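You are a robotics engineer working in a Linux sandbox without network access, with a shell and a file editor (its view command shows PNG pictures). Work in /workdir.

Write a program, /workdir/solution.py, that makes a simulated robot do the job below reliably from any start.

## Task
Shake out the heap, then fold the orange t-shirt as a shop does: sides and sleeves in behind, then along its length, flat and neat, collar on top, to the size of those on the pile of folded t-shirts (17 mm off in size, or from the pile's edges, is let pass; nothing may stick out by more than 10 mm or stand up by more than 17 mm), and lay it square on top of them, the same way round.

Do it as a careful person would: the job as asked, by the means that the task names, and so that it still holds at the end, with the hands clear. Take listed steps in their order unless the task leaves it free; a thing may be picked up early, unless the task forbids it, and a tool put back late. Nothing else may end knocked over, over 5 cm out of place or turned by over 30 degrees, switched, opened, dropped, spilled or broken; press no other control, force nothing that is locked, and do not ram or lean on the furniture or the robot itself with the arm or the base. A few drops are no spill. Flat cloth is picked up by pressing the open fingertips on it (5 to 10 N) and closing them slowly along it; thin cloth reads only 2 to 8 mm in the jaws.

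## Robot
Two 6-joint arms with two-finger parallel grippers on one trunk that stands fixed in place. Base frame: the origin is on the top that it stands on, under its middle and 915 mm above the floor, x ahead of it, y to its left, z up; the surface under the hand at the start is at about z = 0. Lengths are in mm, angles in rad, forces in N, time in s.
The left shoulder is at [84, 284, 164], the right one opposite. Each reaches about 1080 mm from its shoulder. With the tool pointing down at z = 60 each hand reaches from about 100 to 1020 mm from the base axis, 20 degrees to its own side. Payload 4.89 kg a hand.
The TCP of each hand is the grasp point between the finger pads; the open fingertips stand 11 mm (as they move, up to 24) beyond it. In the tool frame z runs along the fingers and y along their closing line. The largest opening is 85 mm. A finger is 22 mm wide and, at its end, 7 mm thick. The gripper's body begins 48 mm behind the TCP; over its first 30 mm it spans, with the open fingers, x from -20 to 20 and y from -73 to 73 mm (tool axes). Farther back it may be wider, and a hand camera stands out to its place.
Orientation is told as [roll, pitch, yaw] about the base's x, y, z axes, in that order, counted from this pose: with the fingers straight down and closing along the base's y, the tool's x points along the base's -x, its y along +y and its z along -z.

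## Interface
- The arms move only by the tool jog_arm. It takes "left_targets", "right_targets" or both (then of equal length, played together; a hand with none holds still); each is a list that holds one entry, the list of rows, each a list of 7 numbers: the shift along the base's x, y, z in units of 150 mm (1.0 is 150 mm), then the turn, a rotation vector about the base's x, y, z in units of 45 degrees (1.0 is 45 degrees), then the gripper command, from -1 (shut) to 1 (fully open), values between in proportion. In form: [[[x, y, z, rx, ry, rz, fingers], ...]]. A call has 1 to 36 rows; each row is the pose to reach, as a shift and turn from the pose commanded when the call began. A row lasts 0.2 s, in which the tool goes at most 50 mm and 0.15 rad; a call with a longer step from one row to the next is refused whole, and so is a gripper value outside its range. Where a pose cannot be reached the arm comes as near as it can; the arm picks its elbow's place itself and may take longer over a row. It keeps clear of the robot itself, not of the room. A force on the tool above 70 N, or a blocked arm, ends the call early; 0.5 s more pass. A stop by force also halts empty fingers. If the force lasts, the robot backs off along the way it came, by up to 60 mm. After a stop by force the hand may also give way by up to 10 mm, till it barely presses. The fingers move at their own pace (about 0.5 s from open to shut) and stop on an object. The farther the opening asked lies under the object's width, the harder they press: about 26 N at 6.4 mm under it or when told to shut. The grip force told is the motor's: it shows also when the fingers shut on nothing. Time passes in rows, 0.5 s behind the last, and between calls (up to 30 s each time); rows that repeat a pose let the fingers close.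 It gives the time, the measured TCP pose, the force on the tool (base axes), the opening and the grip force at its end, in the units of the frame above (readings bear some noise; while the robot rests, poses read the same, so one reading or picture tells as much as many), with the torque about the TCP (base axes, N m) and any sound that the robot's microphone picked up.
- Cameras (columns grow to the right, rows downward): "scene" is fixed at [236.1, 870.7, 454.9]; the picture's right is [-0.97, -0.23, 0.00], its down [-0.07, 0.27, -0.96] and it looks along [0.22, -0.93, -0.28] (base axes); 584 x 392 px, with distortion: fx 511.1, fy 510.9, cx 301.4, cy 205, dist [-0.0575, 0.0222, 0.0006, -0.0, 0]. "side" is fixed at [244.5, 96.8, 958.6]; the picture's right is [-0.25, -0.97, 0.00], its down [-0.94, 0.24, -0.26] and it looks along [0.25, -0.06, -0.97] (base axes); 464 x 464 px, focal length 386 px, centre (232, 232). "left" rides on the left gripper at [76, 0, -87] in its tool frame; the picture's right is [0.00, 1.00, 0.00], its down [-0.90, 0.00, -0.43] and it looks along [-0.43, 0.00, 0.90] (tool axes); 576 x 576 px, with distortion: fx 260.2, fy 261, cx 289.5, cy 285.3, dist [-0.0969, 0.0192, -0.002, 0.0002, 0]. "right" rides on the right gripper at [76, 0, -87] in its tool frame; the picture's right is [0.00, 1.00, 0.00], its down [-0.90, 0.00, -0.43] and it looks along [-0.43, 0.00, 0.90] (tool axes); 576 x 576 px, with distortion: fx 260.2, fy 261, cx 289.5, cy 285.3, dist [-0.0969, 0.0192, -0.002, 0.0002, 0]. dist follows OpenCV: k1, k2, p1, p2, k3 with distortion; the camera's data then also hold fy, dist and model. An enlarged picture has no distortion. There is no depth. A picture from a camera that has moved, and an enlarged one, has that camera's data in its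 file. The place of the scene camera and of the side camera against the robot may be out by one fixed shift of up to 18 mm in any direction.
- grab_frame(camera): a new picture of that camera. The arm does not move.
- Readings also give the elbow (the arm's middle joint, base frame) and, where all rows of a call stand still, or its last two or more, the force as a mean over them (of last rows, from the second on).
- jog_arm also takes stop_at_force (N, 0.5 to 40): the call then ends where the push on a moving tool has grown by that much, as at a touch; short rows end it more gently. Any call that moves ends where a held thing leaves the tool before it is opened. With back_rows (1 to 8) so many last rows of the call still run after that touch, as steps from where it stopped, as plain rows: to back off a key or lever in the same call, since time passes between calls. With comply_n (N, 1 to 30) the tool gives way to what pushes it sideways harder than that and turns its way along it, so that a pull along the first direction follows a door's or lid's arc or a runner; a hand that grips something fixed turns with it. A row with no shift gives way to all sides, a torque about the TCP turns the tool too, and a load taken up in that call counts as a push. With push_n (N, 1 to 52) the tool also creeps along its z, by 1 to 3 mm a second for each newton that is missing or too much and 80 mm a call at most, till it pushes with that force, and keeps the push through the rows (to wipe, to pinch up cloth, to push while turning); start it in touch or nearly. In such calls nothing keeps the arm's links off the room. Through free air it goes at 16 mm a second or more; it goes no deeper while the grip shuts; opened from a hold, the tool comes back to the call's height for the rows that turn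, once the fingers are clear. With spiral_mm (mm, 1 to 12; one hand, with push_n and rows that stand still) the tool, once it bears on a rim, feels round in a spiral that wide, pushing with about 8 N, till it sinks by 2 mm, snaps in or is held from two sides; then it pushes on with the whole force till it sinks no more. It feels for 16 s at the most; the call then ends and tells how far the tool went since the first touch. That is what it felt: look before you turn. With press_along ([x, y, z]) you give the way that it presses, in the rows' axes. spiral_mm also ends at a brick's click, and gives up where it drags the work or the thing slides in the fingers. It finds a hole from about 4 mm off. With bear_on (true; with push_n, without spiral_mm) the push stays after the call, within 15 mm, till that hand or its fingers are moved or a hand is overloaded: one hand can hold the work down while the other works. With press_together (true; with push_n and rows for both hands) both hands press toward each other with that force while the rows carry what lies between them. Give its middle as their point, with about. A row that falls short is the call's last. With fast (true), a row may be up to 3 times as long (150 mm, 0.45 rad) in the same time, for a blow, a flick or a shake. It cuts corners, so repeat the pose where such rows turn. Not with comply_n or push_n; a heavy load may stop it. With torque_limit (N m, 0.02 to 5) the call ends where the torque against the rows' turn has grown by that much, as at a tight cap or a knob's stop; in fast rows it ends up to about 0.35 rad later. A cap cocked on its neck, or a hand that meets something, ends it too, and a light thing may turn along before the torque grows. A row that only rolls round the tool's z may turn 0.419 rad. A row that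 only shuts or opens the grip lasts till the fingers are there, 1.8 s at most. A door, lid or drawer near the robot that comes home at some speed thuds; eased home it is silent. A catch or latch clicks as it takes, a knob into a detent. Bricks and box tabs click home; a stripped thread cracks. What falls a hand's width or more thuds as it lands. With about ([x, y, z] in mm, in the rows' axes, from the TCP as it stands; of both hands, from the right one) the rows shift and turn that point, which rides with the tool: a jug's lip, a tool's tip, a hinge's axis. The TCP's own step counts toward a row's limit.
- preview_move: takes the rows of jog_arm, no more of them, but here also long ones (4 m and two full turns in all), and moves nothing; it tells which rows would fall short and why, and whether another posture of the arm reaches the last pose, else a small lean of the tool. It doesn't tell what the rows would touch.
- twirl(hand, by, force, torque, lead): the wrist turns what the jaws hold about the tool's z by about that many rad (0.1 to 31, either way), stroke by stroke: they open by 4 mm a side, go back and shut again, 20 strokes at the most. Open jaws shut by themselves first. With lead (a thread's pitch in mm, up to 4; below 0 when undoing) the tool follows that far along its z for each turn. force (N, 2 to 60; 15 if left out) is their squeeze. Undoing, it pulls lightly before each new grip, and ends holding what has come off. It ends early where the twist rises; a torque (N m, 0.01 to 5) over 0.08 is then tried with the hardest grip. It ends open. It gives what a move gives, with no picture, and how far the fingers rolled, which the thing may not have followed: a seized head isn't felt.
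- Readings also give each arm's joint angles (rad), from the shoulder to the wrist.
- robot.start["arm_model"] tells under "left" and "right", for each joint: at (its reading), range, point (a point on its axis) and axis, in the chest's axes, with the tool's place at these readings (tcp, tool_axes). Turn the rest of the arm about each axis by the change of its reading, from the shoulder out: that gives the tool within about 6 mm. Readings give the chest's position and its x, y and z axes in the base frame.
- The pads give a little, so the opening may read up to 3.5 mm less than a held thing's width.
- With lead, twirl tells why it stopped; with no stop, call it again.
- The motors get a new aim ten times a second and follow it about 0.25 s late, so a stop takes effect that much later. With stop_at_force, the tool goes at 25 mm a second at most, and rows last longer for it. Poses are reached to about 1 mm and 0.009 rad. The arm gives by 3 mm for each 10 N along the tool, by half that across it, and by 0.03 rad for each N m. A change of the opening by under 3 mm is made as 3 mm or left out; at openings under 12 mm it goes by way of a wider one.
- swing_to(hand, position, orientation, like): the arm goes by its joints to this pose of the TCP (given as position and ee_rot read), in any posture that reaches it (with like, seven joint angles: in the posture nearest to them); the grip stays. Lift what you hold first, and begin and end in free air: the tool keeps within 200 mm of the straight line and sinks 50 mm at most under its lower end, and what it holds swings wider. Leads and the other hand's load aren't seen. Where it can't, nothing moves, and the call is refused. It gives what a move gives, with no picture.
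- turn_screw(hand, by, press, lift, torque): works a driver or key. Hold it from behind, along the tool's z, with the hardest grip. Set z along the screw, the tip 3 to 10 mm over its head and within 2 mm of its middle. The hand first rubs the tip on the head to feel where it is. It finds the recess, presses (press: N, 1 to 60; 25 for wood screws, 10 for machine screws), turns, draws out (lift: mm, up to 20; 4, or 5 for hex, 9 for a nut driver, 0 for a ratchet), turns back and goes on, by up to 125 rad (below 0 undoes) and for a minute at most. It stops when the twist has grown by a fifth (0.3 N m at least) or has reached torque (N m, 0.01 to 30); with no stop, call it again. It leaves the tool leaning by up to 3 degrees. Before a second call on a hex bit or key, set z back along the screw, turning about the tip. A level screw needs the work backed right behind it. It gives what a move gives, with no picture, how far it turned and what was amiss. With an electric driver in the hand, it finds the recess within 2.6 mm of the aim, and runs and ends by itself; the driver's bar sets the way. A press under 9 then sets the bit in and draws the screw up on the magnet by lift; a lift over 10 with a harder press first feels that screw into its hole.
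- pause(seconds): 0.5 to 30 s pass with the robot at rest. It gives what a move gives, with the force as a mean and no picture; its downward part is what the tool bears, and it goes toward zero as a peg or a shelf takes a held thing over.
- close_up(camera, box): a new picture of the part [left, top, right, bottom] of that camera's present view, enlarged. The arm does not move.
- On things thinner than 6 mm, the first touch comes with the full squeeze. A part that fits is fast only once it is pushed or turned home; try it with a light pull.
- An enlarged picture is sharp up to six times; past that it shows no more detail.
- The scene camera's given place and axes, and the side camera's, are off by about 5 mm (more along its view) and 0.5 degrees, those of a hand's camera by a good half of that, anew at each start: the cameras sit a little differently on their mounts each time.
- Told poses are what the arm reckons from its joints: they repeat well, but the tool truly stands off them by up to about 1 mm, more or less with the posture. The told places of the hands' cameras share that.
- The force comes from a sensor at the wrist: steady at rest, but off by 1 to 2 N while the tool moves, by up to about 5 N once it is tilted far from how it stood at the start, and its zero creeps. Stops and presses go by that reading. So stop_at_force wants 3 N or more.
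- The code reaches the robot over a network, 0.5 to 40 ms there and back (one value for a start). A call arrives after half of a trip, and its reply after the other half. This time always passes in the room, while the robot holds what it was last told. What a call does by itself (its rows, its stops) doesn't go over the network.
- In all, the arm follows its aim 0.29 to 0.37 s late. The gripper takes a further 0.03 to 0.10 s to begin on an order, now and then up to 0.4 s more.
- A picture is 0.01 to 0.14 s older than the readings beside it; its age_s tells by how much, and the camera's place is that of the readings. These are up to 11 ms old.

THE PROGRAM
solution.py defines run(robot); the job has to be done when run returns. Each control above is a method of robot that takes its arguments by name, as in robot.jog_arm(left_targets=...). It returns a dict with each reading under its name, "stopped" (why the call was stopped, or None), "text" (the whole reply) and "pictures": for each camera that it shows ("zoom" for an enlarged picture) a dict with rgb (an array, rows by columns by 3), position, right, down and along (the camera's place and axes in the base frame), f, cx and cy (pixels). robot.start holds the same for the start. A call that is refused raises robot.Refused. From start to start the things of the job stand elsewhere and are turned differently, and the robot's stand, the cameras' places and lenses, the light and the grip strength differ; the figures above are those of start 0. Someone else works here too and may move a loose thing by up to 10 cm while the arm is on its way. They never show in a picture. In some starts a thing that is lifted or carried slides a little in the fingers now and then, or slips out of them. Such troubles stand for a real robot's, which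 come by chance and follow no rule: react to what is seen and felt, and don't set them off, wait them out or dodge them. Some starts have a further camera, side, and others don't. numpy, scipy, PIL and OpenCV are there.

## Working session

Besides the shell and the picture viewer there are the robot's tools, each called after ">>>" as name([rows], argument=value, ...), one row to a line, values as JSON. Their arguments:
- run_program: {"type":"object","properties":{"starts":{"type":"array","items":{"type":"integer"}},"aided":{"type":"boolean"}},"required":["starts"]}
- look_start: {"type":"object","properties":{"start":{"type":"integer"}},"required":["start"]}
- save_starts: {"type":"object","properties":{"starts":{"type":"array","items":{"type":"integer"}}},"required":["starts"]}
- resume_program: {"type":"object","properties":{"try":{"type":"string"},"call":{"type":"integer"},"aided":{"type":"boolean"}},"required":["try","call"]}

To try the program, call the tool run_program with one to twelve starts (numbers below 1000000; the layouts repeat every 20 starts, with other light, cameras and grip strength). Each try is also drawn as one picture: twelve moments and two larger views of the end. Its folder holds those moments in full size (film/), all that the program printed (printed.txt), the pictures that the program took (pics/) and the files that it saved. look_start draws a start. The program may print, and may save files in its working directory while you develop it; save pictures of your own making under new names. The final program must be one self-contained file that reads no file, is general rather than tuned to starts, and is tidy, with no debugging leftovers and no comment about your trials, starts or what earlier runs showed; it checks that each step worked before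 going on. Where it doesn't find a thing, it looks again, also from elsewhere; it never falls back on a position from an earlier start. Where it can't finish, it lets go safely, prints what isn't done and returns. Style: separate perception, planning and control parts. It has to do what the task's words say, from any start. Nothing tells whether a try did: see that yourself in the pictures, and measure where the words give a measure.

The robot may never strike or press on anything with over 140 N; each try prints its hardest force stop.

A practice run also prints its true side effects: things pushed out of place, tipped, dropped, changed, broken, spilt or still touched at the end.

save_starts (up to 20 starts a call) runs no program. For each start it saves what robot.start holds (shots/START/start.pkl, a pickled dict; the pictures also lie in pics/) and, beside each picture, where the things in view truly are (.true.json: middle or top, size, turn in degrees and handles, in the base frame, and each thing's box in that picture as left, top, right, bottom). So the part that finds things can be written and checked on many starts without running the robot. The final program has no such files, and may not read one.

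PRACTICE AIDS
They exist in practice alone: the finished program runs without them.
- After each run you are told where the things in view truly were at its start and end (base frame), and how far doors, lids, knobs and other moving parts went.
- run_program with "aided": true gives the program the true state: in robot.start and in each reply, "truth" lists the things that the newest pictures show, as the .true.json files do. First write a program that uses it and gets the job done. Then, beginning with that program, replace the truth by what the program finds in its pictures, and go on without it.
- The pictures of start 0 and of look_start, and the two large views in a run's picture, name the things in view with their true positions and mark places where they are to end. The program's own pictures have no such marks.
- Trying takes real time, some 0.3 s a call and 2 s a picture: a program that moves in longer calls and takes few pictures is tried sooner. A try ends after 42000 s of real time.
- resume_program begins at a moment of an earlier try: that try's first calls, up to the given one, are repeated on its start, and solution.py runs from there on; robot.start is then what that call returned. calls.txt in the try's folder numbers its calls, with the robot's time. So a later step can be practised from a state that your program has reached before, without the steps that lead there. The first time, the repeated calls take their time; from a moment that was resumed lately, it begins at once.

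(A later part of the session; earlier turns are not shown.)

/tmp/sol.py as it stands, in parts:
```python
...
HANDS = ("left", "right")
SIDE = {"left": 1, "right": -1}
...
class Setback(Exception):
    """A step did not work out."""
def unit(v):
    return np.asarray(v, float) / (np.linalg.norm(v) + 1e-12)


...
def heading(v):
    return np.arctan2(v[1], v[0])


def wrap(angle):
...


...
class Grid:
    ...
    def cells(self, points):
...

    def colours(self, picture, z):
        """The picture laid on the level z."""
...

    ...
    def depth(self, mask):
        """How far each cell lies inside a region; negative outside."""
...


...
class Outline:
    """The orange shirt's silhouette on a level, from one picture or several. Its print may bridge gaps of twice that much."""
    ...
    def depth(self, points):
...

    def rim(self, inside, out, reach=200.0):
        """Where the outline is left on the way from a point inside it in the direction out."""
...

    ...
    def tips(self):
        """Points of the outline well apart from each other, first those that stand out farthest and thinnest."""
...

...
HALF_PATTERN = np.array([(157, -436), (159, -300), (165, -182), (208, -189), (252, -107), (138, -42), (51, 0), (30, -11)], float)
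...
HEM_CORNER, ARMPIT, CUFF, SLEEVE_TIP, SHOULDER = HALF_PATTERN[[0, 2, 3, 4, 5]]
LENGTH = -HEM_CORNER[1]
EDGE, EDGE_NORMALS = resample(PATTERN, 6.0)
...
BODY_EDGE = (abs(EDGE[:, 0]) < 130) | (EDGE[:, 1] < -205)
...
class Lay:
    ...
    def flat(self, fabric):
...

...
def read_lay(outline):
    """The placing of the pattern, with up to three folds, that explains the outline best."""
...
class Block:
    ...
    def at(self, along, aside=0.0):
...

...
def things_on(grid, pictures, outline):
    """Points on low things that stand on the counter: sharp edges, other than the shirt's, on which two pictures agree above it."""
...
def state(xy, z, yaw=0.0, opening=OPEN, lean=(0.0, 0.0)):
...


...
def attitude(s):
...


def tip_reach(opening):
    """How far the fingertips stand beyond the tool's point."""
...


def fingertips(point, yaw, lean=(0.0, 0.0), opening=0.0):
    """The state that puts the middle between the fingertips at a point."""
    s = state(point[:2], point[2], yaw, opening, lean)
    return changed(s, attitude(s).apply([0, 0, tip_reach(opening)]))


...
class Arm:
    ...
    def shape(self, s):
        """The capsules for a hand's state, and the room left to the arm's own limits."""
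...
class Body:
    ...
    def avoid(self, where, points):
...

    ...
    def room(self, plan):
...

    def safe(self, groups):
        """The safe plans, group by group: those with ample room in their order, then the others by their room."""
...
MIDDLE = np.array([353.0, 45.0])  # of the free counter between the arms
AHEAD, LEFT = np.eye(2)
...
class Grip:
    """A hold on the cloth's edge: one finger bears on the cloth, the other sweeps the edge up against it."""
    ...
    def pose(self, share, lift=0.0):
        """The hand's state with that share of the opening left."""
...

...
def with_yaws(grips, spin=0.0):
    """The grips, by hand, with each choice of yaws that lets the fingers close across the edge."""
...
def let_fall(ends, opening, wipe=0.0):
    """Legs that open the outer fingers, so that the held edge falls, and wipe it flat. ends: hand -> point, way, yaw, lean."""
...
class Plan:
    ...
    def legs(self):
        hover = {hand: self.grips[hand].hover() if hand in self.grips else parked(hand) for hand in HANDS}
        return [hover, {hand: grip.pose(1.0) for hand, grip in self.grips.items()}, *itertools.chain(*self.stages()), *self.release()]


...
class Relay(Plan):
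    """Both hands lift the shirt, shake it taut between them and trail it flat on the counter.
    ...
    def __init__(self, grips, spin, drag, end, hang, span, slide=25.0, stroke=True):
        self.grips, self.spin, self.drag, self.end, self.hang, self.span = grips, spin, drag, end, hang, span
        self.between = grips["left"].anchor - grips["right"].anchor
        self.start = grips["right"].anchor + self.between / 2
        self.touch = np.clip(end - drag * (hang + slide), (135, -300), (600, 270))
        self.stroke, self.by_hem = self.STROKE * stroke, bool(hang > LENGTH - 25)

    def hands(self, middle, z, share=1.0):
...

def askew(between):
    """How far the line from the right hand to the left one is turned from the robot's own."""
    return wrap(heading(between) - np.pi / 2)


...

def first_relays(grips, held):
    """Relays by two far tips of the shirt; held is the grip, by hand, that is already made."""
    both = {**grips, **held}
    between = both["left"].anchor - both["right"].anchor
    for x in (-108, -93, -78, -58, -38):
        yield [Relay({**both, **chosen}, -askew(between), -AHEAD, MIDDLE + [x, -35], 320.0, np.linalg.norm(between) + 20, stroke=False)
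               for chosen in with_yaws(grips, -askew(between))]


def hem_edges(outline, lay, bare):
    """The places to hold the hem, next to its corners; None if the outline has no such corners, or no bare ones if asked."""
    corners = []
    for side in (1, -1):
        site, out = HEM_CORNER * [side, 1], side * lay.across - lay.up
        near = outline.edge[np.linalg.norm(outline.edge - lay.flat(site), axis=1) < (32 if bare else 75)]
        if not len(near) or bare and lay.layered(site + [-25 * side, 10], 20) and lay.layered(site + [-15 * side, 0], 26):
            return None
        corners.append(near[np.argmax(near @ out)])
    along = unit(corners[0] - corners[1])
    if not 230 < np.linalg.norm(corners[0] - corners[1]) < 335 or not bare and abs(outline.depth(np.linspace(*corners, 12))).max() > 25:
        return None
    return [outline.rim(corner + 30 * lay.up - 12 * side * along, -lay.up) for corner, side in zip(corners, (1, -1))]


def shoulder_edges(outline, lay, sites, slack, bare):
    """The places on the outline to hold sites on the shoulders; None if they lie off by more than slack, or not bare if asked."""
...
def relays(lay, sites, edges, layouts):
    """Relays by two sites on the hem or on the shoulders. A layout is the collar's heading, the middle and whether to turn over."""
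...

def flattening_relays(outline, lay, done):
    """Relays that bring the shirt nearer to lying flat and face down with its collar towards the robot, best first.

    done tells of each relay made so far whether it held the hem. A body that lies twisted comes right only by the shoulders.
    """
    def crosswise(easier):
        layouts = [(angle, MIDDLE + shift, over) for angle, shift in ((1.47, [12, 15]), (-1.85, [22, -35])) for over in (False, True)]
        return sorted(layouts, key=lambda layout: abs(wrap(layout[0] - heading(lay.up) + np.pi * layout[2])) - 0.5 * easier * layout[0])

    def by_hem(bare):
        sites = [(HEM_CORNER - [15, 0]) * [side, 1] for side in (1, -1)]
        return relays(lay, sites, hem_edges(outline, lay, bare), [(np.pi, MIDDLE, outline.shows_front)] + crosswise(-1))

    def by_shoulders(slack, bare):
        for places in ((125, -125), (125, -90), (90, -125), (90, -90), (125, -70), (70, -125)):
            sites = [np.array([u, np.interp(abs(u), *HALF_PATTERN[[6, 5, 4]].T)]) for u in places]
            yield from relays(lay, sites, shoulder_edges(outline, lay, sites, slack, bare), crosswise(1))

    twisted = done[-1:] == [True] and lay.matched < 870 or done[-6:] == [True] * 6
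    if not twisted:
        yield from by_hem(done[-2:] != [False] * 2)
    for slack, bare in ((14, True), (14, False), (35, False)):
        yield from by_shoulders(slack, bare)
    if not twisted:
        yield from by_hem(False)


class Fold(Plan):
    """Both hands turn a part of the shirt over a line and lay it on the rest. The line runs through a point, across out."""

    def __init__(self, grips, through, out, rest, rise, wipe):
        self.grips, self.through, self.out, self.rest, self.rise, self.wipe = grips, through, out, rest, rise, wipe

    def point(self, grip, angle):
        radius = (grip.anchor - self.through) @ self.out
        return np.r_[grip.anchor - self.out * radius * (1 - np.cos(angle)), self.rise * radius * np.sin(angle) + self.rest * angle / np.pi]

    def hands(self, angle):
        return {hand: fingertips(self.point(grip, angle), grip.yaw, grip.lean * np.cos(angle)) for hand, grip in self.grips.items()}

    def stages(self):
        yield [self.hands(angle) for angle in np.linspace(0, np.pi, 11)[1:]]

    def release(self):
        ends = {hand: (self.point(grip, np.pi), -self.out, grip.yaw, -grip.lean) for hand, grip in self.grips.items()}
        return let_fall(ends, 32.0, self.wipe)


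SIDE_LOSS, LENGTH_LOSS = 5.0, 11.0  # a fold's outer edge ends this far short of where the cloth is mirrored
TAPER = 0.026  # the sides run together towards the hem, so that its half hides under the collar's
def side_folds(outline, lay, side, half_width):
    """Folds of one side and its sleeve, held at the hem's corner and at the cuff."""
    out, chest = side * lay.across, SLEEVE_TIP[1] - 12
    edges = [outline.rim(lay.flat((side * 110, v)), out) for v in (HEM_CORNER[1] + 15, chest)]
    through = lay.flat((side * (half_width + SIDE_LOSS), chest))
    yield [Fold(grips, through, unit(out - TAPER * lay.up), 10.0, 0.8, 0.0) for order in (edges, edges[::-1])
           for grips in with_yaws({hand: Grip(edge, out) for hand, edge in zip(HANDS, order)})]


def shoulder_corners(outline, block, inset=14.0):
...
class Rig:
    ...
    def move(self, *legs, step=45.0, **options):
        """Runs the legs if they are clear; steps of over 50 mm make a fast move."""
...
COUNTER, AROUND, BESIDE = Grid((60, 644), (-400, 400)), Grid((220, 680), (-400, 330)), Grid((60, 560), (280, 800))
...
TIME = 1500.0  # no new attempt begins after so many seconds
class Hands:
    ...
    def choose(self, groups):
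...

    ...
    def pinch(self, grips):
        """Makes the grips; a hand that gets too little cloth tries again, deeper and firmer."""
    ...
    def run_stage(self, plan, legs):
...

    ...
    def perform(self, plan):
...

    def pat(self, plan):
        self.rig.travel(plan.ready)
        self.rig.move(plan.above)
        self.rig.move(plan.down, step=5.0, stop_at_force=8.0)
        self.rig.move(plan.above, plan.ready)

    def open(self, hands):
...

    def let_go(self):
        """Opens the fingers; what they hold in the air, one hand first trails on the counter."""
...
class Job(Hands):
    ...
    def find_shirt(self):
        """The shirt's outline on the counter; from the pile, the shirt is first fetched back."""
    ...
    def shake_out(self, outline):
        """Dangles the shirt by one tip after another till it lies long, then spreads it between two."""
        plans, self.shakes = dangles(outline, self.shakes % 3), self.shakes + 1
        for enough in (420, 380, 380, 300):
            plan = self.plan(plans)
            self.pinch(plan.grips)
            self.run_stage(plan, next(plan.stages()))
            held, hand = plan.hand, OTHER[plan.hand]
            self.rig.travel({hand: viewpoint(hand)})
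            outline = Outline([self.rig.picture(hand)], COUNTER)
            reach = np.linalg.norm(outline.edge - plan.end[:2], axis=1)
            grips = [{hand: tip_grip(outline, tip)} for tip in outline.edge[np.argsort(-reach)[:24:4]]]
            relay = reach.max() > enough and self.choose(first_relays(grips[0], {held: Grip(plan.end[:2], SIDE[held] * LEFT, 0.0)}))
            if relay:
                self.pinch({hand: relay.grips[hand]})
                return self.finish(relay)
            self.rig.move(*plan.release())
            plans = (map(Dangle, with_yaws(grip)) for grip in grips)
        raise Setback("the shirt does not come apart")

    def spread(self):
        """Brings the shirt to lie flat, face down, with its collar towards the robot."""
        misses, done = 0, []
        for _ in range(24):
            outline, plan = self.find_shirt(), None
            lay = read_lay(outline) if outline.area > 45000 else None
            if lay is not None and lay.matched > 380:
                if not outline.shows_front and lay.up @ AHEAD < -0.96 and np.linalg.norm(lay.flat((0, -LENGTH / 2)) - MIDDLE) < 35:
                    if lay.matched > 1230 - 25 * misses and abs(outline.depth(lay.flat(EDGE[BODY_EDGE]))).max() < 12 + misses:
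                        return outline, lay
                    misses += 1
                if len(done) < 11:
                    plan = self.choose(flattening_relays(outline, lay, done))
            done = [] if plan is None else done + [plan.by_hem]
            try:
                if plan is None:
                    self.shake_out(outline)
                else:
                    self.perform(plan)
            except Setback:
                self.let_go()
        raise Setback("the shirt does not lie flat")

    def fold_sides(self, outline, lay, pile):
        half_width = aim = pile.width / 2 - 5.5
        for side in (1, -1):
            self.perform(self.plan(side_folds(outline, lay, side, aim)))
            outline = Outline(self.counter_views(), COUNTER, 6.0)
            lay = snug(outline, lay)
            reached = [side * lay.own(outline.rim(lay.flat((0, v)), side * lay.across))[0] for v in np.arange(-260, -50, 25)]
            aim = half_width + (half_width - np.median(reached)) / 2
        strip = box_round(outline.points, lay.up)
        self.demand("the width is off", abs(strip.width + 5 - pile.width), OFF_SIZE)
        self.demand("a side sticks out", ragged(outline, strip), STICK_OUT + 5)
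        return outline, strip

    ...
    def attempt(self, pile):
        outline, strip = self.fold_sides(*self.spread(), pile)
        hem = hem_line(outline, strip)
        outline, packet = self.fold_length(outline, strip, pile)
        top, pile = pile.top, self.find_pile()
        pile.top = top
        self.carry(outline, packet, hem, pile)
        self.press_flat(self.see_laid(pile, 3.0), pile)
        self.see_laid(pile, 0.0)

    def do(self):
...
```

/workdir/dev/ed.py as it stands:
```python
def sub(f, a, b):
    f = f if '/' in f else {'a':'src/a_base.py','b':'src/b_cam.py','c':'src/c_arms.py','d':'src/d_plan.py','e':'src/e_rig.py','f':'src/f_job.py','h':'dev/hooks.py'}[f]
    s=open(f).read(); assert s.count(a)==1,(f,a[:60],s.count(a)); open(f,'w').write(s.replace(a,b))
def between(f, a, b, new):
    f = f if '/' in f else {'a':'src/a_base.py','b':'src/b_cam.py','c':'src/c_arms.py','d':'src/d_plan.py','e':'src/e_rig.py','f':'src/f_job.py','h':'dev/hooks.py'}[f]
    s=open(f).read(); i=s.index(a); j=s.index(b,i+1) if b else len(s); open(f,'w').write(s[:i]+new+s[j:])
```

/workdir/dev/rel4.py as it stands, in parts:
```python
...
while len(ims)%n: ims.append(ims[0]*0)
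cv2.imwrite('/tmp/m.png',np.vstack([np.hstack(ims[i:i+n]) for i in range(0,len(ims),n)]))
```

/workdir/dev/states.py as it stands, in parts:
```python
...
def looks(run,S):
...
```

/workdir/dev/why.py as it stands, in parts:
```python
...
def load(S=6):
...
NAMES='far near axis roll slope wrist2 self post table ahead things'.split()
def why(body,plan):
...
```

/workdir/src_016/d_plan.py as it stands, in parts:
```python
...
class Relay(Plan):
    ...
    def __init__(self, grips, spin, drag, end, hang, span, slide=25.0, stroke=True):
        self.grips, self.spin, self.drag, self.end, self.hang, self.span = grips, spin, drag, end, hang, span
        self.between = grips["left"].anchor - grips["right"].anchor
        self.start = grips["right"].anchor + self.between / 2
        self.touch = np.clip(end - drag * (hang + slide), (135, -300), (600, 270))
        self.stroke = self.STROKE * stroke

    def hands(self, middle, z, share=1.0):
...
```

```bash
cd /workdir && cat src/*.py > /tmp/sol.py && cat > /tmp/t58.py <<'E'
import sys; sys.argv=['x']; __name__='x'
exec(open('/workdir/dev/states.py').read())
body=load(18); L=list(looks('024',58)); o0=Outline(L[0][1],COUNTER); body.avoid('c',things_on(AROUND,L[0][1],o0))
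n,P=L[-2]; o=Outline(P,COUNTER); lay=read_lay(o); print(n,lay.matched,lay.up,lay.flat((0,-218)))
for side in (1,-1):
    for g in side_folds(o,lay,side,89):
        print(side,sorted([why(body,p) for p in g])[-2:])
cv2.imwrite('/tmp/a.png',COUNTER.colours(P[1],3.0)[:,:,::-1])
E
python3 /tmp/t58.py
```

```text
211 1380.0 [-0.99384439 -0.11078504] [345.86843309  24.27896562]
1 [(14, 'arms (2, 6) row 1/15 [530. 203.  23.] [220. 257.  23.]'), (14, 'arms (2, 6) row 1/15 [530. 203.  23.] [220. 257.  23.]')]
-1 [(47, 'right things row 1/15 [ 565. -111.   23.] yaw 6'), (47, 'right things row 1/15 [ 565. -111.   23.] yaw 6')]
```

```bash
cd /workdir && cat > /tmp/p.py <<'E'
exec(open('/workdir/dev/ed.py').read())
sub('d','''        return [hover, {hand: grip.pose(1.0) for hand, grip in self.grips.items()}, *itertools.chain(*self.stages()), *self.release()]''',
'''        closing = [{hand: grip.pose(share) for hand, grip in self.grips.items()} for share in (1.0, 0.5, 0.0)]
        return [hover, *closing, *itertools.chain(*self.stages()), *self.release()]''')
sub('d','''        self.stroke, self.by_hem = self.STROKE * stroke, bool(hang > LENGTH - 25)
''','''        self.stroke = self.STROKE * stroke
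''')
sub('d','''def askew(between):''','''class Stretch(Plan):
    """Both hands draw the sleeves apart, just over the counter, each by its pull at most."""

    def __init__(self, grips, pulls):
        self.grips = grips
        self.ends = {hand: grip.anchor + grip.out * pulls[hand] for hand, grip in grips.items()}

    def hands(self, places):
        return {hand: fingertips(np.r_[places[hand], 22], grip.yaw) for hand, grip in self.grips.items()}

    def stages(self):
        yield [self.hands({hand: grip.anchor for hand, grip in self.grips.items()})]
        yield [self.hands(self.ends)]

    def release(self):
        ends = {hand: (np.r_[self.ends[hand] - 3 * grip.out, 8], grip.out, grip.yaw, (0, 0)) for hand, grip in self.grips.items()}
        return [{hand: fingertips(point, yaw) for hand, (point, _, yaw, _) in ends.items()}] + let_fall(ends, 32.0)


def askew(between):''')
between('d','def first_relays','def hem_edges','''def tip_relays(grips, held, slack):
    """Relays by two far tips of the shirt, drawn apart by slack; held is the grip, by hand, that is already made."""
    both = {**grips, **held}
    between = both["left"].anchor - both["right"].anchor
    for x in (-108, -93, -78, -58, -38):
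        yield [Relay({**both, **chosen}, -askew(between), -AHEAD, MIDDLE + [x, -35], 320.0, np.linalg.norm(between) + slack, stroke=False)
               for chosen in with_yaws(grips, -askew(between))]


def sleeve_grips(outline, bite):
    """Choices of grips on both sleeves of a shirt that lies with its collar towards the robot, first those at their tips."""
    near = outline.edge[outline.edge[:, 0] < outline.middle[0] - 20]
    for bias in (0.2, -0.3, -0.7):
        yield {hand: Grip(near[np.argmax(near @ (SIDE[hand] * LEFT - bias * AHEAD))], SIDE[hand] * LEFT, bite) for hand in HANDS}


def stretches(outline):
    """Stretches that may bring each sleeve to its full reach from the body's middle line."""
    middle = outline.points[outline.points[:, 0] > outline.middle[0]].mean(0)
    for grips in sleeve_grips(outline, 22.0):
        pulls = {hand: np.clip(SLEEVE_TIP[0] - 14 - (grip.anchor - middle) @ grip.out, 10, 90) for hand, grip in grips.items()}
        yield [Stretch(chosen, pulls) for chosen in with_yaws(grips)]


''')
between('d','def flattening_relays','class Fold','''def edge_relays(outline, lay, done):
    """Relays that bring the shirt nearer to lying flat and face down with its collar towards the robot, best first."""
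    def crosswise(easier):
        layouts = [(angle, MIDDLE + shift, over) for angle, shift in ((1.47, [12, 15]), (-1.85, [22, -35])) for over in (False, True)]
        return sorted(layouts, key=lambda layout: abs(wrap(layout[0] - heading(lay.up) + np.pi * layout[2])) - 0.5 * easier * layout[0])

    def by_hem(bare):
        sites = [(HEM_CORNER - [15, 0]) * [side, 1] for side in (1, -1)]
        return relays(lay, sites, hem_edges(outline, lay, bare), [(np.pi, MIDDLE, outline.shows_front)] + crosswise(-1))

    def by_shoulders(slack, bare):
        for places in ((125, -125), (125, -90), (90, -125), (90, -90), (125, -70), (70, -125)):
            sites = [np.array([u, np.interp(abs(u), *HALF_PATTERN[[6, 5, 4]].T)]) for u in places]
            yield from relays(lay, sites, shoulder_edges(outline, lay, sites, slack, bare), crosswise(1))

    yield from by_hem(not done or lay.matched < 600)
    for slack, bare in ((14, True), (14, False), (35, False)):
        yield from by_shoulders(slack, bare)
    yield from by_hem(False)


def flattenings(outline, lay, done):
    """What to do next with a shirt that does not lie flat yet, after the plans that are done.

    Where trailing it by the hem leaves creases, the sleeves are drawn apart; if that is not enough, it is shaken out by them.
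    """
    last = done[-1] if done else None
    if isinstance(last, Relay) and last.drag @ AHEAD > 0.9 and not outline.shows_front:
        yield from stretches(outline)
    if isinstance(last, Stretch):
        for grips in sleeve_grips(outline, 30.0):
            yield from tip_relays(grips, {}, 6.0)
    if lay.matched > 380:
        yield from edge_relays(outline, lay, done)


def lies_flat(outline, lay, misses):
    """Whether the shirt lies flat, face down and in place for folding; after each miss a little less will do."""
    in_place = lay.up @ AHEAD < -0.96 and np.linalg.norm(lay.flat((0, -LENGTH / 2)) - MIDDLE) < 35
    flat = lay.matched > 1230 - 25 * misses and abs(outline.depth(lay.flat(EDGE[BODY_EDGE]))).max() < 12 + misses
    return in_place and flat and not outline.shows_front


''')
sub('d','''    out, chest = side * lay.across, SLEEVE_TIP[1] - 12
    edges = [outline.rim(lay.flat((side * 110, v)), out) for v in (HEM_CORNER[1] + 15, chest)]
    through = lay.flat((side * (half_width + SIDE_LOSS), chest))
    yield [Fold(grips, through, unit(out - TAPER * lay.up), 10.0, 0.8, 0.0) for order in (edges, edges[::-1])
           for grips in with_yaws({hand: Grip(edge, out) for hand, edge in zip(HANDS, order)})]
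''','''    out, chest = side * lay.across, SLEEVE_TIP[1] - 12
    through = lay.flat((side * (half_width + SIDE_LOSS), chest))
    for cuff in (chest, chest - 20):
        edges = [outline.rim(lay.flat((side * 110, v)), out) for v in (HEM_CORNER[1] + 15, cuff)]
        yield [Fold(grips, through, unit(out - TAPER * lay.up), 10.0, 0.8, 0.0) for order in (edges, edges[::-1])
               for grips in with_yaws({hand: Grip(edge, out) for hand, edge in zip(HANDS, order)})]
''')
sub('f','''self.choose(first_relays(grips[0], {held: Grip(plan.end[:2], SIDE[held] * LEFT, 0.0)}))''','''self.choose(tip_relays(grips[0], {held: Grip(plan.end[:2], SIDE[held] * LEFT, 0.0)}, 20.0))''')
sub('f','''    def pat(self, plan):''','''    def stretch(self, plan):
        """Performs a stretch, which ends where the cloth comes taut."""
        lifting, drawing = plan.stages()
        self.pinch(plan.grips)
        self.run_stage(plan, lifting)
        self.rig.move(*drawing, step=4.0, stop_at_force=4.0)
        plan.ends = {hand: self.rig.at[hand][:2] for hand in HANDS}
        self.rig.move(*plan.release())

    def pat(self, plan):''')
between('f','    def spread(self)','    def fold_sides','''    def spread(self, pile):
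        """Brings the shirt to lie flat, face down, with its collar towards the robot."""
        stretched, done = 0, []
        while self.rig.reply["clock"] < TIME + 200:
            outline, plan = self.find_shirt(), None
            if outline.area > 45000:
                lay = read_lay(outline)
                if lies_flat(outline, lay, stretched) and self.choose(side_folds(outline, lay, 1, pile.width / 2)):
                    return outline, lay
                plan = self.choose(flattenings(outline, lay, done)) if len(done) < 10 else None
            done = [] if plan is None else done + [plan]
            try:
                if plan is None:
                    self.shake_out(outline)
                elif isinstance(plan, Stretch):
                    stretched += 1
                    self.stretch(plan)
                else:
                    self.perform(plan)
            except Setback:
                self.let_go()
        raise Setback("the shirt does not lie flat")

''')
sub('f','self.fold_sides(*self.spread(), pile)','self.fold_sides(*self.spread(pile), pile)')
E
python3 /tmp/p.py && cat src/*.py > /tmp/sol.py && cat > /tmp/t1.py <<'E'
import sys; sys.argv=['x']; __name__='x'
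exec(open('/workdir/dev/states.py').read())
ims=[]
for S in (41,46,48,49,50,53,55,56,58,59):
    body=load(S%20); L=list(looks('024',S)); o0=Outline(L[0][1],COUNTER); body.avoid('c',things_on(AROUND,L[0][1],o0))
    for n,P in L:
        try: o=Outline(P,COUNTER)
        except Setback: continue
        if o.area<95000 or o.shows_front: continue
        lay=read_lay(o)
        if lay.up@AHEAD>-0.9 or np.ptp(o.points[:,0])<370 or lies_flat(o,lay,0): continue
        p=next(body.safe(stretches(o)),None)
        q=next(body.safe(flattenings(o,lay,[Stretch({}, {})])),None)
        print(S,n,round(lay.matched),p and (round(body.room(p)),[g.anchor.round().tolist() for g in p.grips.values()],[e.round().tolist() for e in p.ends.values()],[round(np.degrees(g.yaw)) for g in p.grips.values()]), q and (round(body.room(q)),q.hang,q.end))
        im=COUNTER.colours(P[1],3.0)[:,:,::-1].copy()
        if p:
            for h in HANDS: cv2.line(im,tuple(COUNTER.cells(p.grips[h].anchor)[::-1].astype(int).tolist()),tuple(COUNTER.cells(p.ends[h])[::-1].astype(int).tolist()),(255,0,0),2)
        cv2.putText(im,f"{S} {n} m{lay.matched:.0f}",(45,15),0,0.5,(0,0,0)); ims.append(im[:,30:330])
ims=ims[:30]
while len(ims)%6: ims.append(0*ims[0])
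cv2.imwrite('/tmp/m.png',cv2.resize(np.vstack([np.hstack(ims[i:i+6]) for i in range(0,len(ims),6)]),None,fx=0.85,fy=0.85,interpolation=cv2.INTER_AREA))
E
python3 /tmp/t1.py
```

```text
41 80 840 (59, [[325.0, 109.0], [299.0, -116.0]], [[325.0, 199.0], [299.0, -206.0]], [0, 0]) (39, 320.0, array([245.,  10.]))
41 262 1158 (41, [[317.0, 219.0], [293.0, -108.0]], [[317.0, 288.0], [293.0, -188.0]], [0, 0]) (57, 320.0, array([245.,  10.]))
41 275 1170 (32, [[314.0, 209.0], [228.0, -135.0]], [[314.0, 283.0], [228.0, -193.0]], [0, 0]) (45, 320.0, array([245.,  10.]))
41 288 936 (47, [[321.0, 212.0], [334.0, -92.0]], [[321.0, 282.0], [334.0, -182.0]], [0, 0]) (58, 320.0, array([245.,  10.]))
41 301 900 None (40, np.float64(416.0), array([551.,  45.]))
41 314 1044 (59, [[333.0, 179.0], [331.0, -91.0]], [[333.0, 269.0], [331.0, -181.0]], [0, 0]) (58, 320.0, array([245.,  10.]))
41 327 990 (42, [[314.0, 215.0], [306.0, -115.0]], [[314.0, 280.0], [306.0, -196.0]], [0, 0]) (56, 320.0, array([245.,  10.]))
41 354 966 (36, [[309.0, 216.0], [309.0, -130.0]], [[309.0, 286.0], [309.0, -190.0]], [0, 0]) (51, 320.0, array([245.,  10.]))
41 377 744 (59, [[329.0, 108.0], [313.0, -132.0]], [[329.0, 198.0], [313.0, -222.0]], [0, 0]) (48, 320.0, array([245.,  10.]))
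46 91 444 (59, [[342.0, 149.0], [328.0, -141.0]], [[342.0, 239.0], [328.0, -209.0]], [0, 0]) (58, 320.0, array([245.,  10.]))
46 139 816 (59, [[331.0, 159.0], [331.0, -104.0]], [[331.0, 249.0], [331.0, -194.0]], [0, 0]) (58, 320.0, array([245.,  10.]))
46 169 1008 (44, [[314.0, 209.0], [342.0, -101.0]], [[314.0, 277.0], [342.0, -191.0]], [0, 0]) (58, 320.0, array([245.,  10.]))
46 182 918 (35, [[303.0, 212.0], [324.0, -93.0]], [[303.0, 277.0], [324.0, -183.0]], [0, 0]) (52, 320.0, array([245.,  10.]))
46 195 720 (25, [[291.0, 191.0], [238.0, -119.0]], [[291.0, 279.0], [238.0, -197.0]], [0, 0]) (18, 320.0, array([245.,  10.]))
46 225 690 (38, [[308.0, 201.0], [294.0, -93.0]], [[308.0, 281.0], [294.0, -183.0]], [0, 0]) (58, 320.0, array([245.,  10.]))
46 261 450 (59, [[335.0, 165.0], [275.0, -137.0]], [[335.0, 255.0], [275.0, -187.0]], [0, 0]) (34, 320.0, array([245.,  10.]))
46 322 858 (28, [[293.0, 191.0], [231.0, -149.0]], [[293.0, 274.0], [231.0, -202.0]], [0, 0]) (46, 320.0, array([245.,  10.]))
46 372 534 None (20, 320.0, array([245.,  10.]))
46 453 852 (42, [[313.0, 210.0], [308.0, -123.0]], [[313.0, 279.0], [308.0, -197.0]], [0, 0]) (55, 320.0, array([245.,  10.]))
46 493 888 (37, [[307.0, 210.0], [254.0, -169.0]], [[307.0, 279.0], [254.0, -197.0]], [0, 0]) (37, 320.0, array([245.,  10.]))
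48 65 924 (33, [[297.0, 204.0], [312.0, -137.0]], [[297.0, 272.0], [312.0, -204.0]], [0, 0]) (52, 320.0, array([245.,  10.]))
48 80 972 (24, [[298.0, 237.0], [301.0, -109.0]], [[298.0, 296.0], [301.0, -180.0]], [0, 0]) (35, 320.0, array([245.,  10.]))
48 95 1230 (21, [[290.0, 222.0], [232.0, -165.0]], [[290.0, 287.0], [232.0, -189.0]], [0, 0]) (34, 320.0, array([245.,  10.]))
48 107 792 (19, [[317.0, 119.0], [240.0, -163.0]], [[317.0, 209.0], [240.0, -223.0]], [0, 0]) (35, 320.0, array([245.,  10.]))
48 230 1098 (39, [[306.0, 189.0], [302.0, -135.0]], [[306.0, 273.0], [302.0, -203.0]], [0, 0]) (58, 320.0, array([245.,  10.]))
48 243 1164 (33, [[303.0, 217.0], [293.0, -128.0]], [[303.0, 282.0], [293.0, -194.0]], [0, 0]) (50, 320.0, array([245.,  10.]))
48 256 1206 (37, [[306.0, 212.0], [326.0, -102.0]], [[306.0, 277.0], [326.0, -192.0]], [0, 0]) (54, 320.0, array([245.,  10.]))
48 268 708 (14, [[328.0, 103.0], [238.0, -140.0]], [[328.0, 193.0], [238.0, -230.0]], [0, 0]) (42, 320.0, array([245.,  10.]))
48 389 924 (59, [[339.0, 161.0], [306.0, -143.0]], [[339.0, 251.0], [306.0, -207.0]], [0, 0]) (14, 320.0, array([245.,  10.]))
48 413 780 (59, [[320.0, 107.0], [294.0, -119.0]], [[320.0, 197.0], [294.0, -209.0]], [0, 0]) (43, 320.0, array([245.,  10.]))
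49 52 1086 (52, [[326.0, 190.0], [293.0, -116.0]], [[326.0, 280.0], [293.0, -186.0]], [0, 0]) (58, 320.0, array([245.,  10.]))
49 67 1224 (58, [[325.0, 175.0], [301.0, -139.0]], [[325.0, 265.0], [301.0, -200.0]], [0, 0]) (58, 320.0, array([245.,  10.]))
49 79 768 (49, [[324.0, 101.0], [293.0, -142.0]], [[324.0, 191.0], [293.0, -232.0]], [0, 0]) (41, 320.0, array([245.,  10.]))
50 51 1158 (34, [[303.0, 221.0], [302.0, -141.0]], [[303.0, 279.0], [302.0, -197.0]], [0, 0]) (45, 320.0, array([245.,  10.]))
50 66 1176 (35, [[305.0, 217.0], [306.0, -135.0]], [[305.0, 280.0], [306.0, -196.0]], [0, 0]) (48, 320.0, array([245.,  10.]))
50 94 780 (56, [[327.0, 107.0], [296.0, -135.0]], [[327.0, 197.0], [296.0, -225.0]], [0, 0]) (36, 320.0, array([245.,  10.]))
53 53 1104 (40, [[311.0, 215.0], [296.0, -131.0]], [[311.0, 281.0], [296.0, -195.0]], [0, 0]) (50, 320.0, array([245.,  10.]))
53 80 954 (14, [[329.0, 111.0], [238.0, -183.0]], [[329.0, 201.0], [238.0, -229.0]], [0, 0]) (20, 320.0, array([245.,  10.]))
53 185 900 (59, [[341.0, 173.0], [309.0, -137.0]], [[341.0, 263.0], [309.0, -200.0]], [0, 0]) (58, 320.0, array([245.,  10.]))
53 198 1038 (59, [[330.0, 179.0], [299.0, -129.0]], [[330.0, 269.0], [299.0, -195.0]], [0, 0]) (25, 320.0, array([245.,  10.]))
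53 212 1110 (59, [[335.0, 167.0], [315.0, -141.0]], [[335.0, 257.0], [315.0, -201.0]], [0, 0]) (33, 320.0, array([245.,  10.]))
53 225 1200 (59, [[329.0, 177.0], [300.0, -136.0]], [[329.0, 267.0], [300.0, -198.0]], [0, 0]) (58, 320.0, array([245.,  10.]))
53 236 774 (58, [[330.0, 107.0], [299.0, -135.0]], [[330.0, 197.0], [299.0, -225.0]], [0, 0]) (47, 320.0, array([245.,  10.]))
55 63 870 (39, [[327.0, 107.0], [278.0, -154.0]], [[327.0, 197.0], [278.0, -231.0]], [0, 0]) (40, 320.0, array([245.,  10.]))
55 275 528 (59, [[354.0, 167.0], [351.0, -81.0]], [[354.0, 257.0], [351.0, -171.0]], [0, 0]) (30, 320.0, array([245.,  10.]))
55 329 570 (37, [[304.0, 187.0], [253.0, -108.0]], [[304.0, 276.0], [253.0, -198.0]], [0, 0]) (58, 320.0, array([245.,  10.]))
55 423 630 (49, [[327.0, 202.0], [338.0, -61.0]], [[327.0, 291.0], [338.0, -151.0]], [0, 0]) (58, 320.0, array([245.,  10.]))
56 66 1068 (36, [[308.0, 221.0], [341.0, -89.0]], [[308.0, 283.0], [341.0, -179.0]], [0, 0]) (50, 320.0, array([245.,  10.]))
56 81 792 (31, [[298.0, 188.0], [234.0, -116.0]], [[298.0, 278.0], [234.0, -186.0]], [0, 0]) (58, 320.0, array([245.,  10.]))
56 153 1128 (35, [[310.0, 221.0], [239.0, -165.0]], [[310.0, 279.0], [239.0, -197.0]], [0, 0]) (33, 320.0, array([245.,  10.]))
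56 178 990 (14, [[323.0, 125.0], [231.0, -173.0]], [[323.0, 215.0], [231.0, -222.0]], [0, 0]) (23, 320.0, array([245.,  10.]))
58 64 996 (15, [[325.0, 129.0], [233.0, -173.0]], [[325.0, 219.0], [233.0, -223.0]], [0, 0]) (24, 320.0, array([245.,  10.]))
59 80 804 (44, [[314.0, 195.0], [311.0, -117.0]], [[314.0, 278.0], [311.0, -198.0]], [0, 0]) (31, 320.0, array([245.,  10.]))
59 148 1080 (35, [[303.0, 211.0], [301.0, -142.0]], [[303.0, 276.0], [301.0, -200.0]], [0, 0]) (48, 320.0, array([245.,  10.]))
59 175 870 (19, [[322.0, 103.0], [247.0, -186.0]], [[322.0, 193.0], [247.0, -230.0]], [0, 0]) (28, 320.0, array([245.,  10.]))
59 322 1116 (26, [[291.0, 202.0], [296.0, -137.0]], [[291.0, 276.0], [296.0, -200.0]], [0, 0]) (49, 320.0, array([245.,  10.]))
59 346 834 (59, [[323.0, 113.0], [300.0, -131.0]], [[323.0, 203.0], [300.0, -221.0]], [0, 0]) (39, 320.0, array([245.,  10.]))
59 443 1170 (28, [[290.0, 208.0], [245.0, -171.0]], [[290.0, 270.0], [245.0, -206.0]], [0, 0]) (37, 320.0, array([245.,  10.]))
59 455 1146 (44, [[313.0, 210.0], [303.0, -149.0]], [[313.0, 276.0], [303.0, -200.0]], [0, 0]) (46, 320.0, array([245.,  10.]))
59 480 858 (58, [[324.0, 101.0], [307.0, -150.0]], [[324.0, 191.0], [307.0, -235.0]], [0, 0]) (19, 320.0, array([245.,  10.]))
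```

View /tmp/m.png

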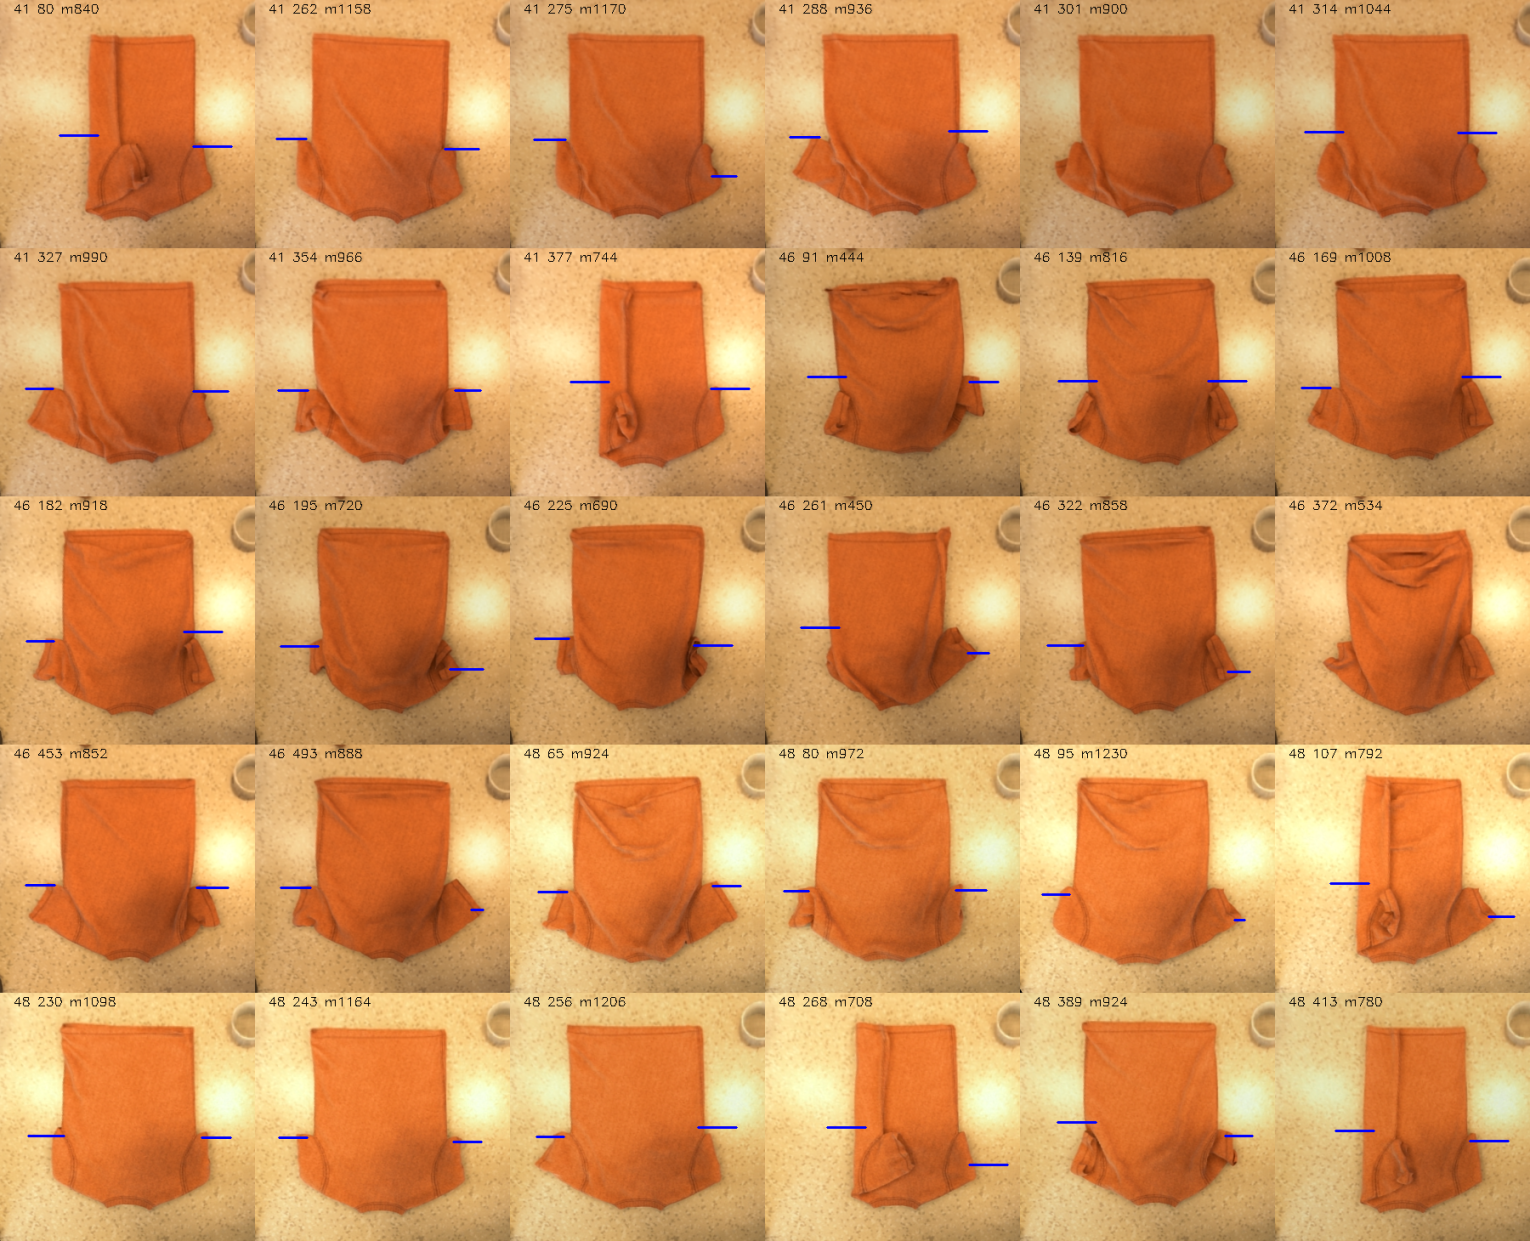

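```bash
cd /workdir && cat > /tmp/t2.py <<'E'
import sys; sys.argv=['x']; __name__='x'
exec(open('/workdir/dev/states.py').read())
for S in (6,1,8):
  body=load(S); a=body.arms['left']; print(a.base)
  for xy in ((240,200),(240,240),(240,280),(220,280),(260,280)):
    out=[]
    for lean in ((0,0),(-.2,0),(-.4,0),(-.6,0),(0,.2),(0,.4),(-.3,.3),(0,-.3)):
        r=Arm2.shape(a,fingertips(np.r_[xy,8],0.0,lean,32))[1]; k=int(np.argmin(r)); out.append(f"{NAMES[k]}{r[k]:.0f}")
    r=Arm2.shape(a,fingertips(np.r_[xy,8],-np.pi,(0,0),32))[1]; k=int(np.argmin(r)); out.append(f"flip {NAMES[k]}{r[k]:.0f}")
    print(xy,*out)
E
python3 /tmp/t2.py
```

```text
[ 60.  420.  164.2]
(240, 200) near41 table69 table64 table57 table61 table48 table51 near-16 flip near41
(240, 240) near15 near60 table64 table57 near53 table48 table51 near-27 flip near15
(240, 280) near-7 near41 table64 table57 near23 table48 table51 near-28 flip roll-12
(220, 280) near-18 near27 self58 table57 near12 table48 table51 self-35 flip near-18
(260, 280) near6 near56 table64 table57 near35 table48 table51 near-20 flip roll-12
[ 60.2 420.  163.9]
(240, 200) near41 table69 table64 table57 table61 table48 table51 near-16 flip near41
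(240, 240) near15 near60 table64 table57 near53 table48 table51 near-27 flip near15
(240, 280) near-7 near41 table64 table57 near23 table48 table51 near-28 flip roll-12
(220, 280) near-18 near27 self58 table57 near12 table48 table51 self-35 flip near-18
(260, 280) near6 near56 table64 table57 near35 table48 table51 near-19 flip roll-12
[ 59.9 420.  163.8]
(240, 200) near41 table69 table64 table57 table61 table48 table51 near-16 flip near41
(240, 240) near15 near61 table64 table57 near53 table48 table51 near-26 flip near15
(240, 280) near-6 near41 table64 table57 near23 table48 table51 near-28 flip roll-12
(220, 280) near-17 near27 self58 table57 near12 table48 table51 self-35 flip near-17
(260, 280) near6 near56 table64 table57 near36 table48 table51 near-19 flip roll-12
```

```bash
cd /workdir && cat > /tmp/p.py <<'E'
exec(open('/workdir/dev/ed.py').read())
between('d','class Stretch','def askew','''class Stretch(Plan):
    """Both hands draw the sleeves apart, just over the counter, each by its pull at most."""

    LEANS = {"left": (-0.25, 0.0), "right": (0.0, 0.0)}  # the left hand comes close to its shoulder

    def __init__(self, grips, pulls):
        self.grips = grips
        self.ends = {hand: grip.anchor + grip.out * pulls[hand] for hand, grip in grips.items()}

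    def hands(self, places, z=22.0):
        return {hand: fingertips(np.r_[places[hand], z], grip.yaw, self.LEANS[hand]) for hand, grip in self.grips.items()}

    def stages(self):
        yield [self.hands({hand: grip.anchor for hand, grip in self.grips.items()})]
        yield [self.hands(self.ends)]

    def release(self):
        slack = {hand: self.ends[hand] - 3 * grip.out for hand, grip in self.grips.items()}
        ends = {hand: (np.r_[slack[hand], 9], grip.out, grip.yaw, self.LEANS[hand]) for hand, grip in self.grips.items()}
        return [self.hands(slack, 9.0)] + let_fall(ends, 32.0)


''')
between('d','def sleeve_grips','def stretches','''def sleeve_grips(outline, bite):
    """Choices of grips on both sleeves of a shirt that lies with its collar towards the robot, first where it is widest."""
    def ends(back):
        return [outline.rim(outline.middle - back * AHEAD, SIDE[hand] * LEFT, 300.0) for hand in HANDS]

    widest = max(np.arange(40, 150, 5), key=lambda back: np.linalg.norm(np.subtract(*ends(back))))
    for back in widest - np.arange(0, 61, 15):
        yield {hand: Grip(end, SIDE[hand] * LEFT, bite) for hand, end in zip(HANDS, ends(back))}


''')
sub('c','''def fingertips(point''','''def tip_of(s):
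    """The middle between the fingertips of a hand's state."""
    return s[:3] - attitude(s).apply([0, 0, tip_reach(s[6])])


def fingertips(point''')
sub('f','plan.ends = {hand: self.rig.at[hand][:2] for hand in HANDS}','plan.ends = {hand: tip_of(self.rig.at[hand])[:2] for hand in HANDS}')
E
python3 /tmp/p.py && cat src/*.py > /tmp/sol.py && sed -i 's/if o.area<95000 or/if o.area<118000 or/; s/^        print(S,n.*$/        print(S,n,round(lay.matched),p and round(body.room(p)), q and (round(body.room(q)),int(q.hang),int(q.end[0])),end=" | ")/' /tmp/t1.py && python3 /tmp/t1.py
```

```text
41 262 1158 18 (20, 320, 245) | 41 275 1170 20 (22, 320, 245) | 41 288 936 24 (26, 320, 245) | 41 301 900 27 (29, 320, 245) | 41 314 1044 18 (20, 320, 245) | 41 327 990 25 (27, 320, 245) | 41 354 966 17 (18, 320, 245) | 46 91 444 41 (52, 320, 245) | 46 139 816 25 (27, 320, 245) | 46 169 1008 26 (13, 320, 245) | 46 182 918 13 (15, 320, 245) | 46 195 720 16 (18, 320, 245) | 46 225 690 12 (14, 320, 245) | 46 322 858 20 (23, 320, 245) | 46 372 534 18 (20, 320, 245) | 46 453 852 13 (15, 320, 245) | 46 493 888 17 (18, 320, 245) | 48 65 924 24 (25, 320, 245) | 48 80 972 14 (15, 320, 245) | 48 95 1230 14 (16, 320, 245) | 48 230 1098 23 (26, 320, 245) | 48 243 1164 20 (22, 320, 245) | 48 256 1206 13 (15, 320, 245) | 48 389 924 22 (24, 320, 245) | 49 52 1086 14 (15, 320, 245) | 49 67 1224 13 (15, 320, 245) | 50 51 1158 18 (19, 320, 245) | 50 66 1176 26 (28, 320, 245) | 53 53 1104 21 (23, 320, 245) | 53 185 900 19 (22, 320, 245) | 53 198 1038 13 (15, 320, 245) | 53 212 1110 17 (19, 320, 245) | 53 225 1200 14 (16, 320, 245) | 56 66 1068 17 (19, 320, 245) | 56 81 792 16 (18, 320, 245) | 56 153 1128 21 (23, 320, 245) | 59 80 804 28 (30, 320, 245) | 59 148 1080 18 (20, 320, 245) | 59 322 1116 15 (17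, 320, 245) | 59 443 1170 19 (12, 320, 245) | 59 455 1146 28 (29, 320, 245) | 
```

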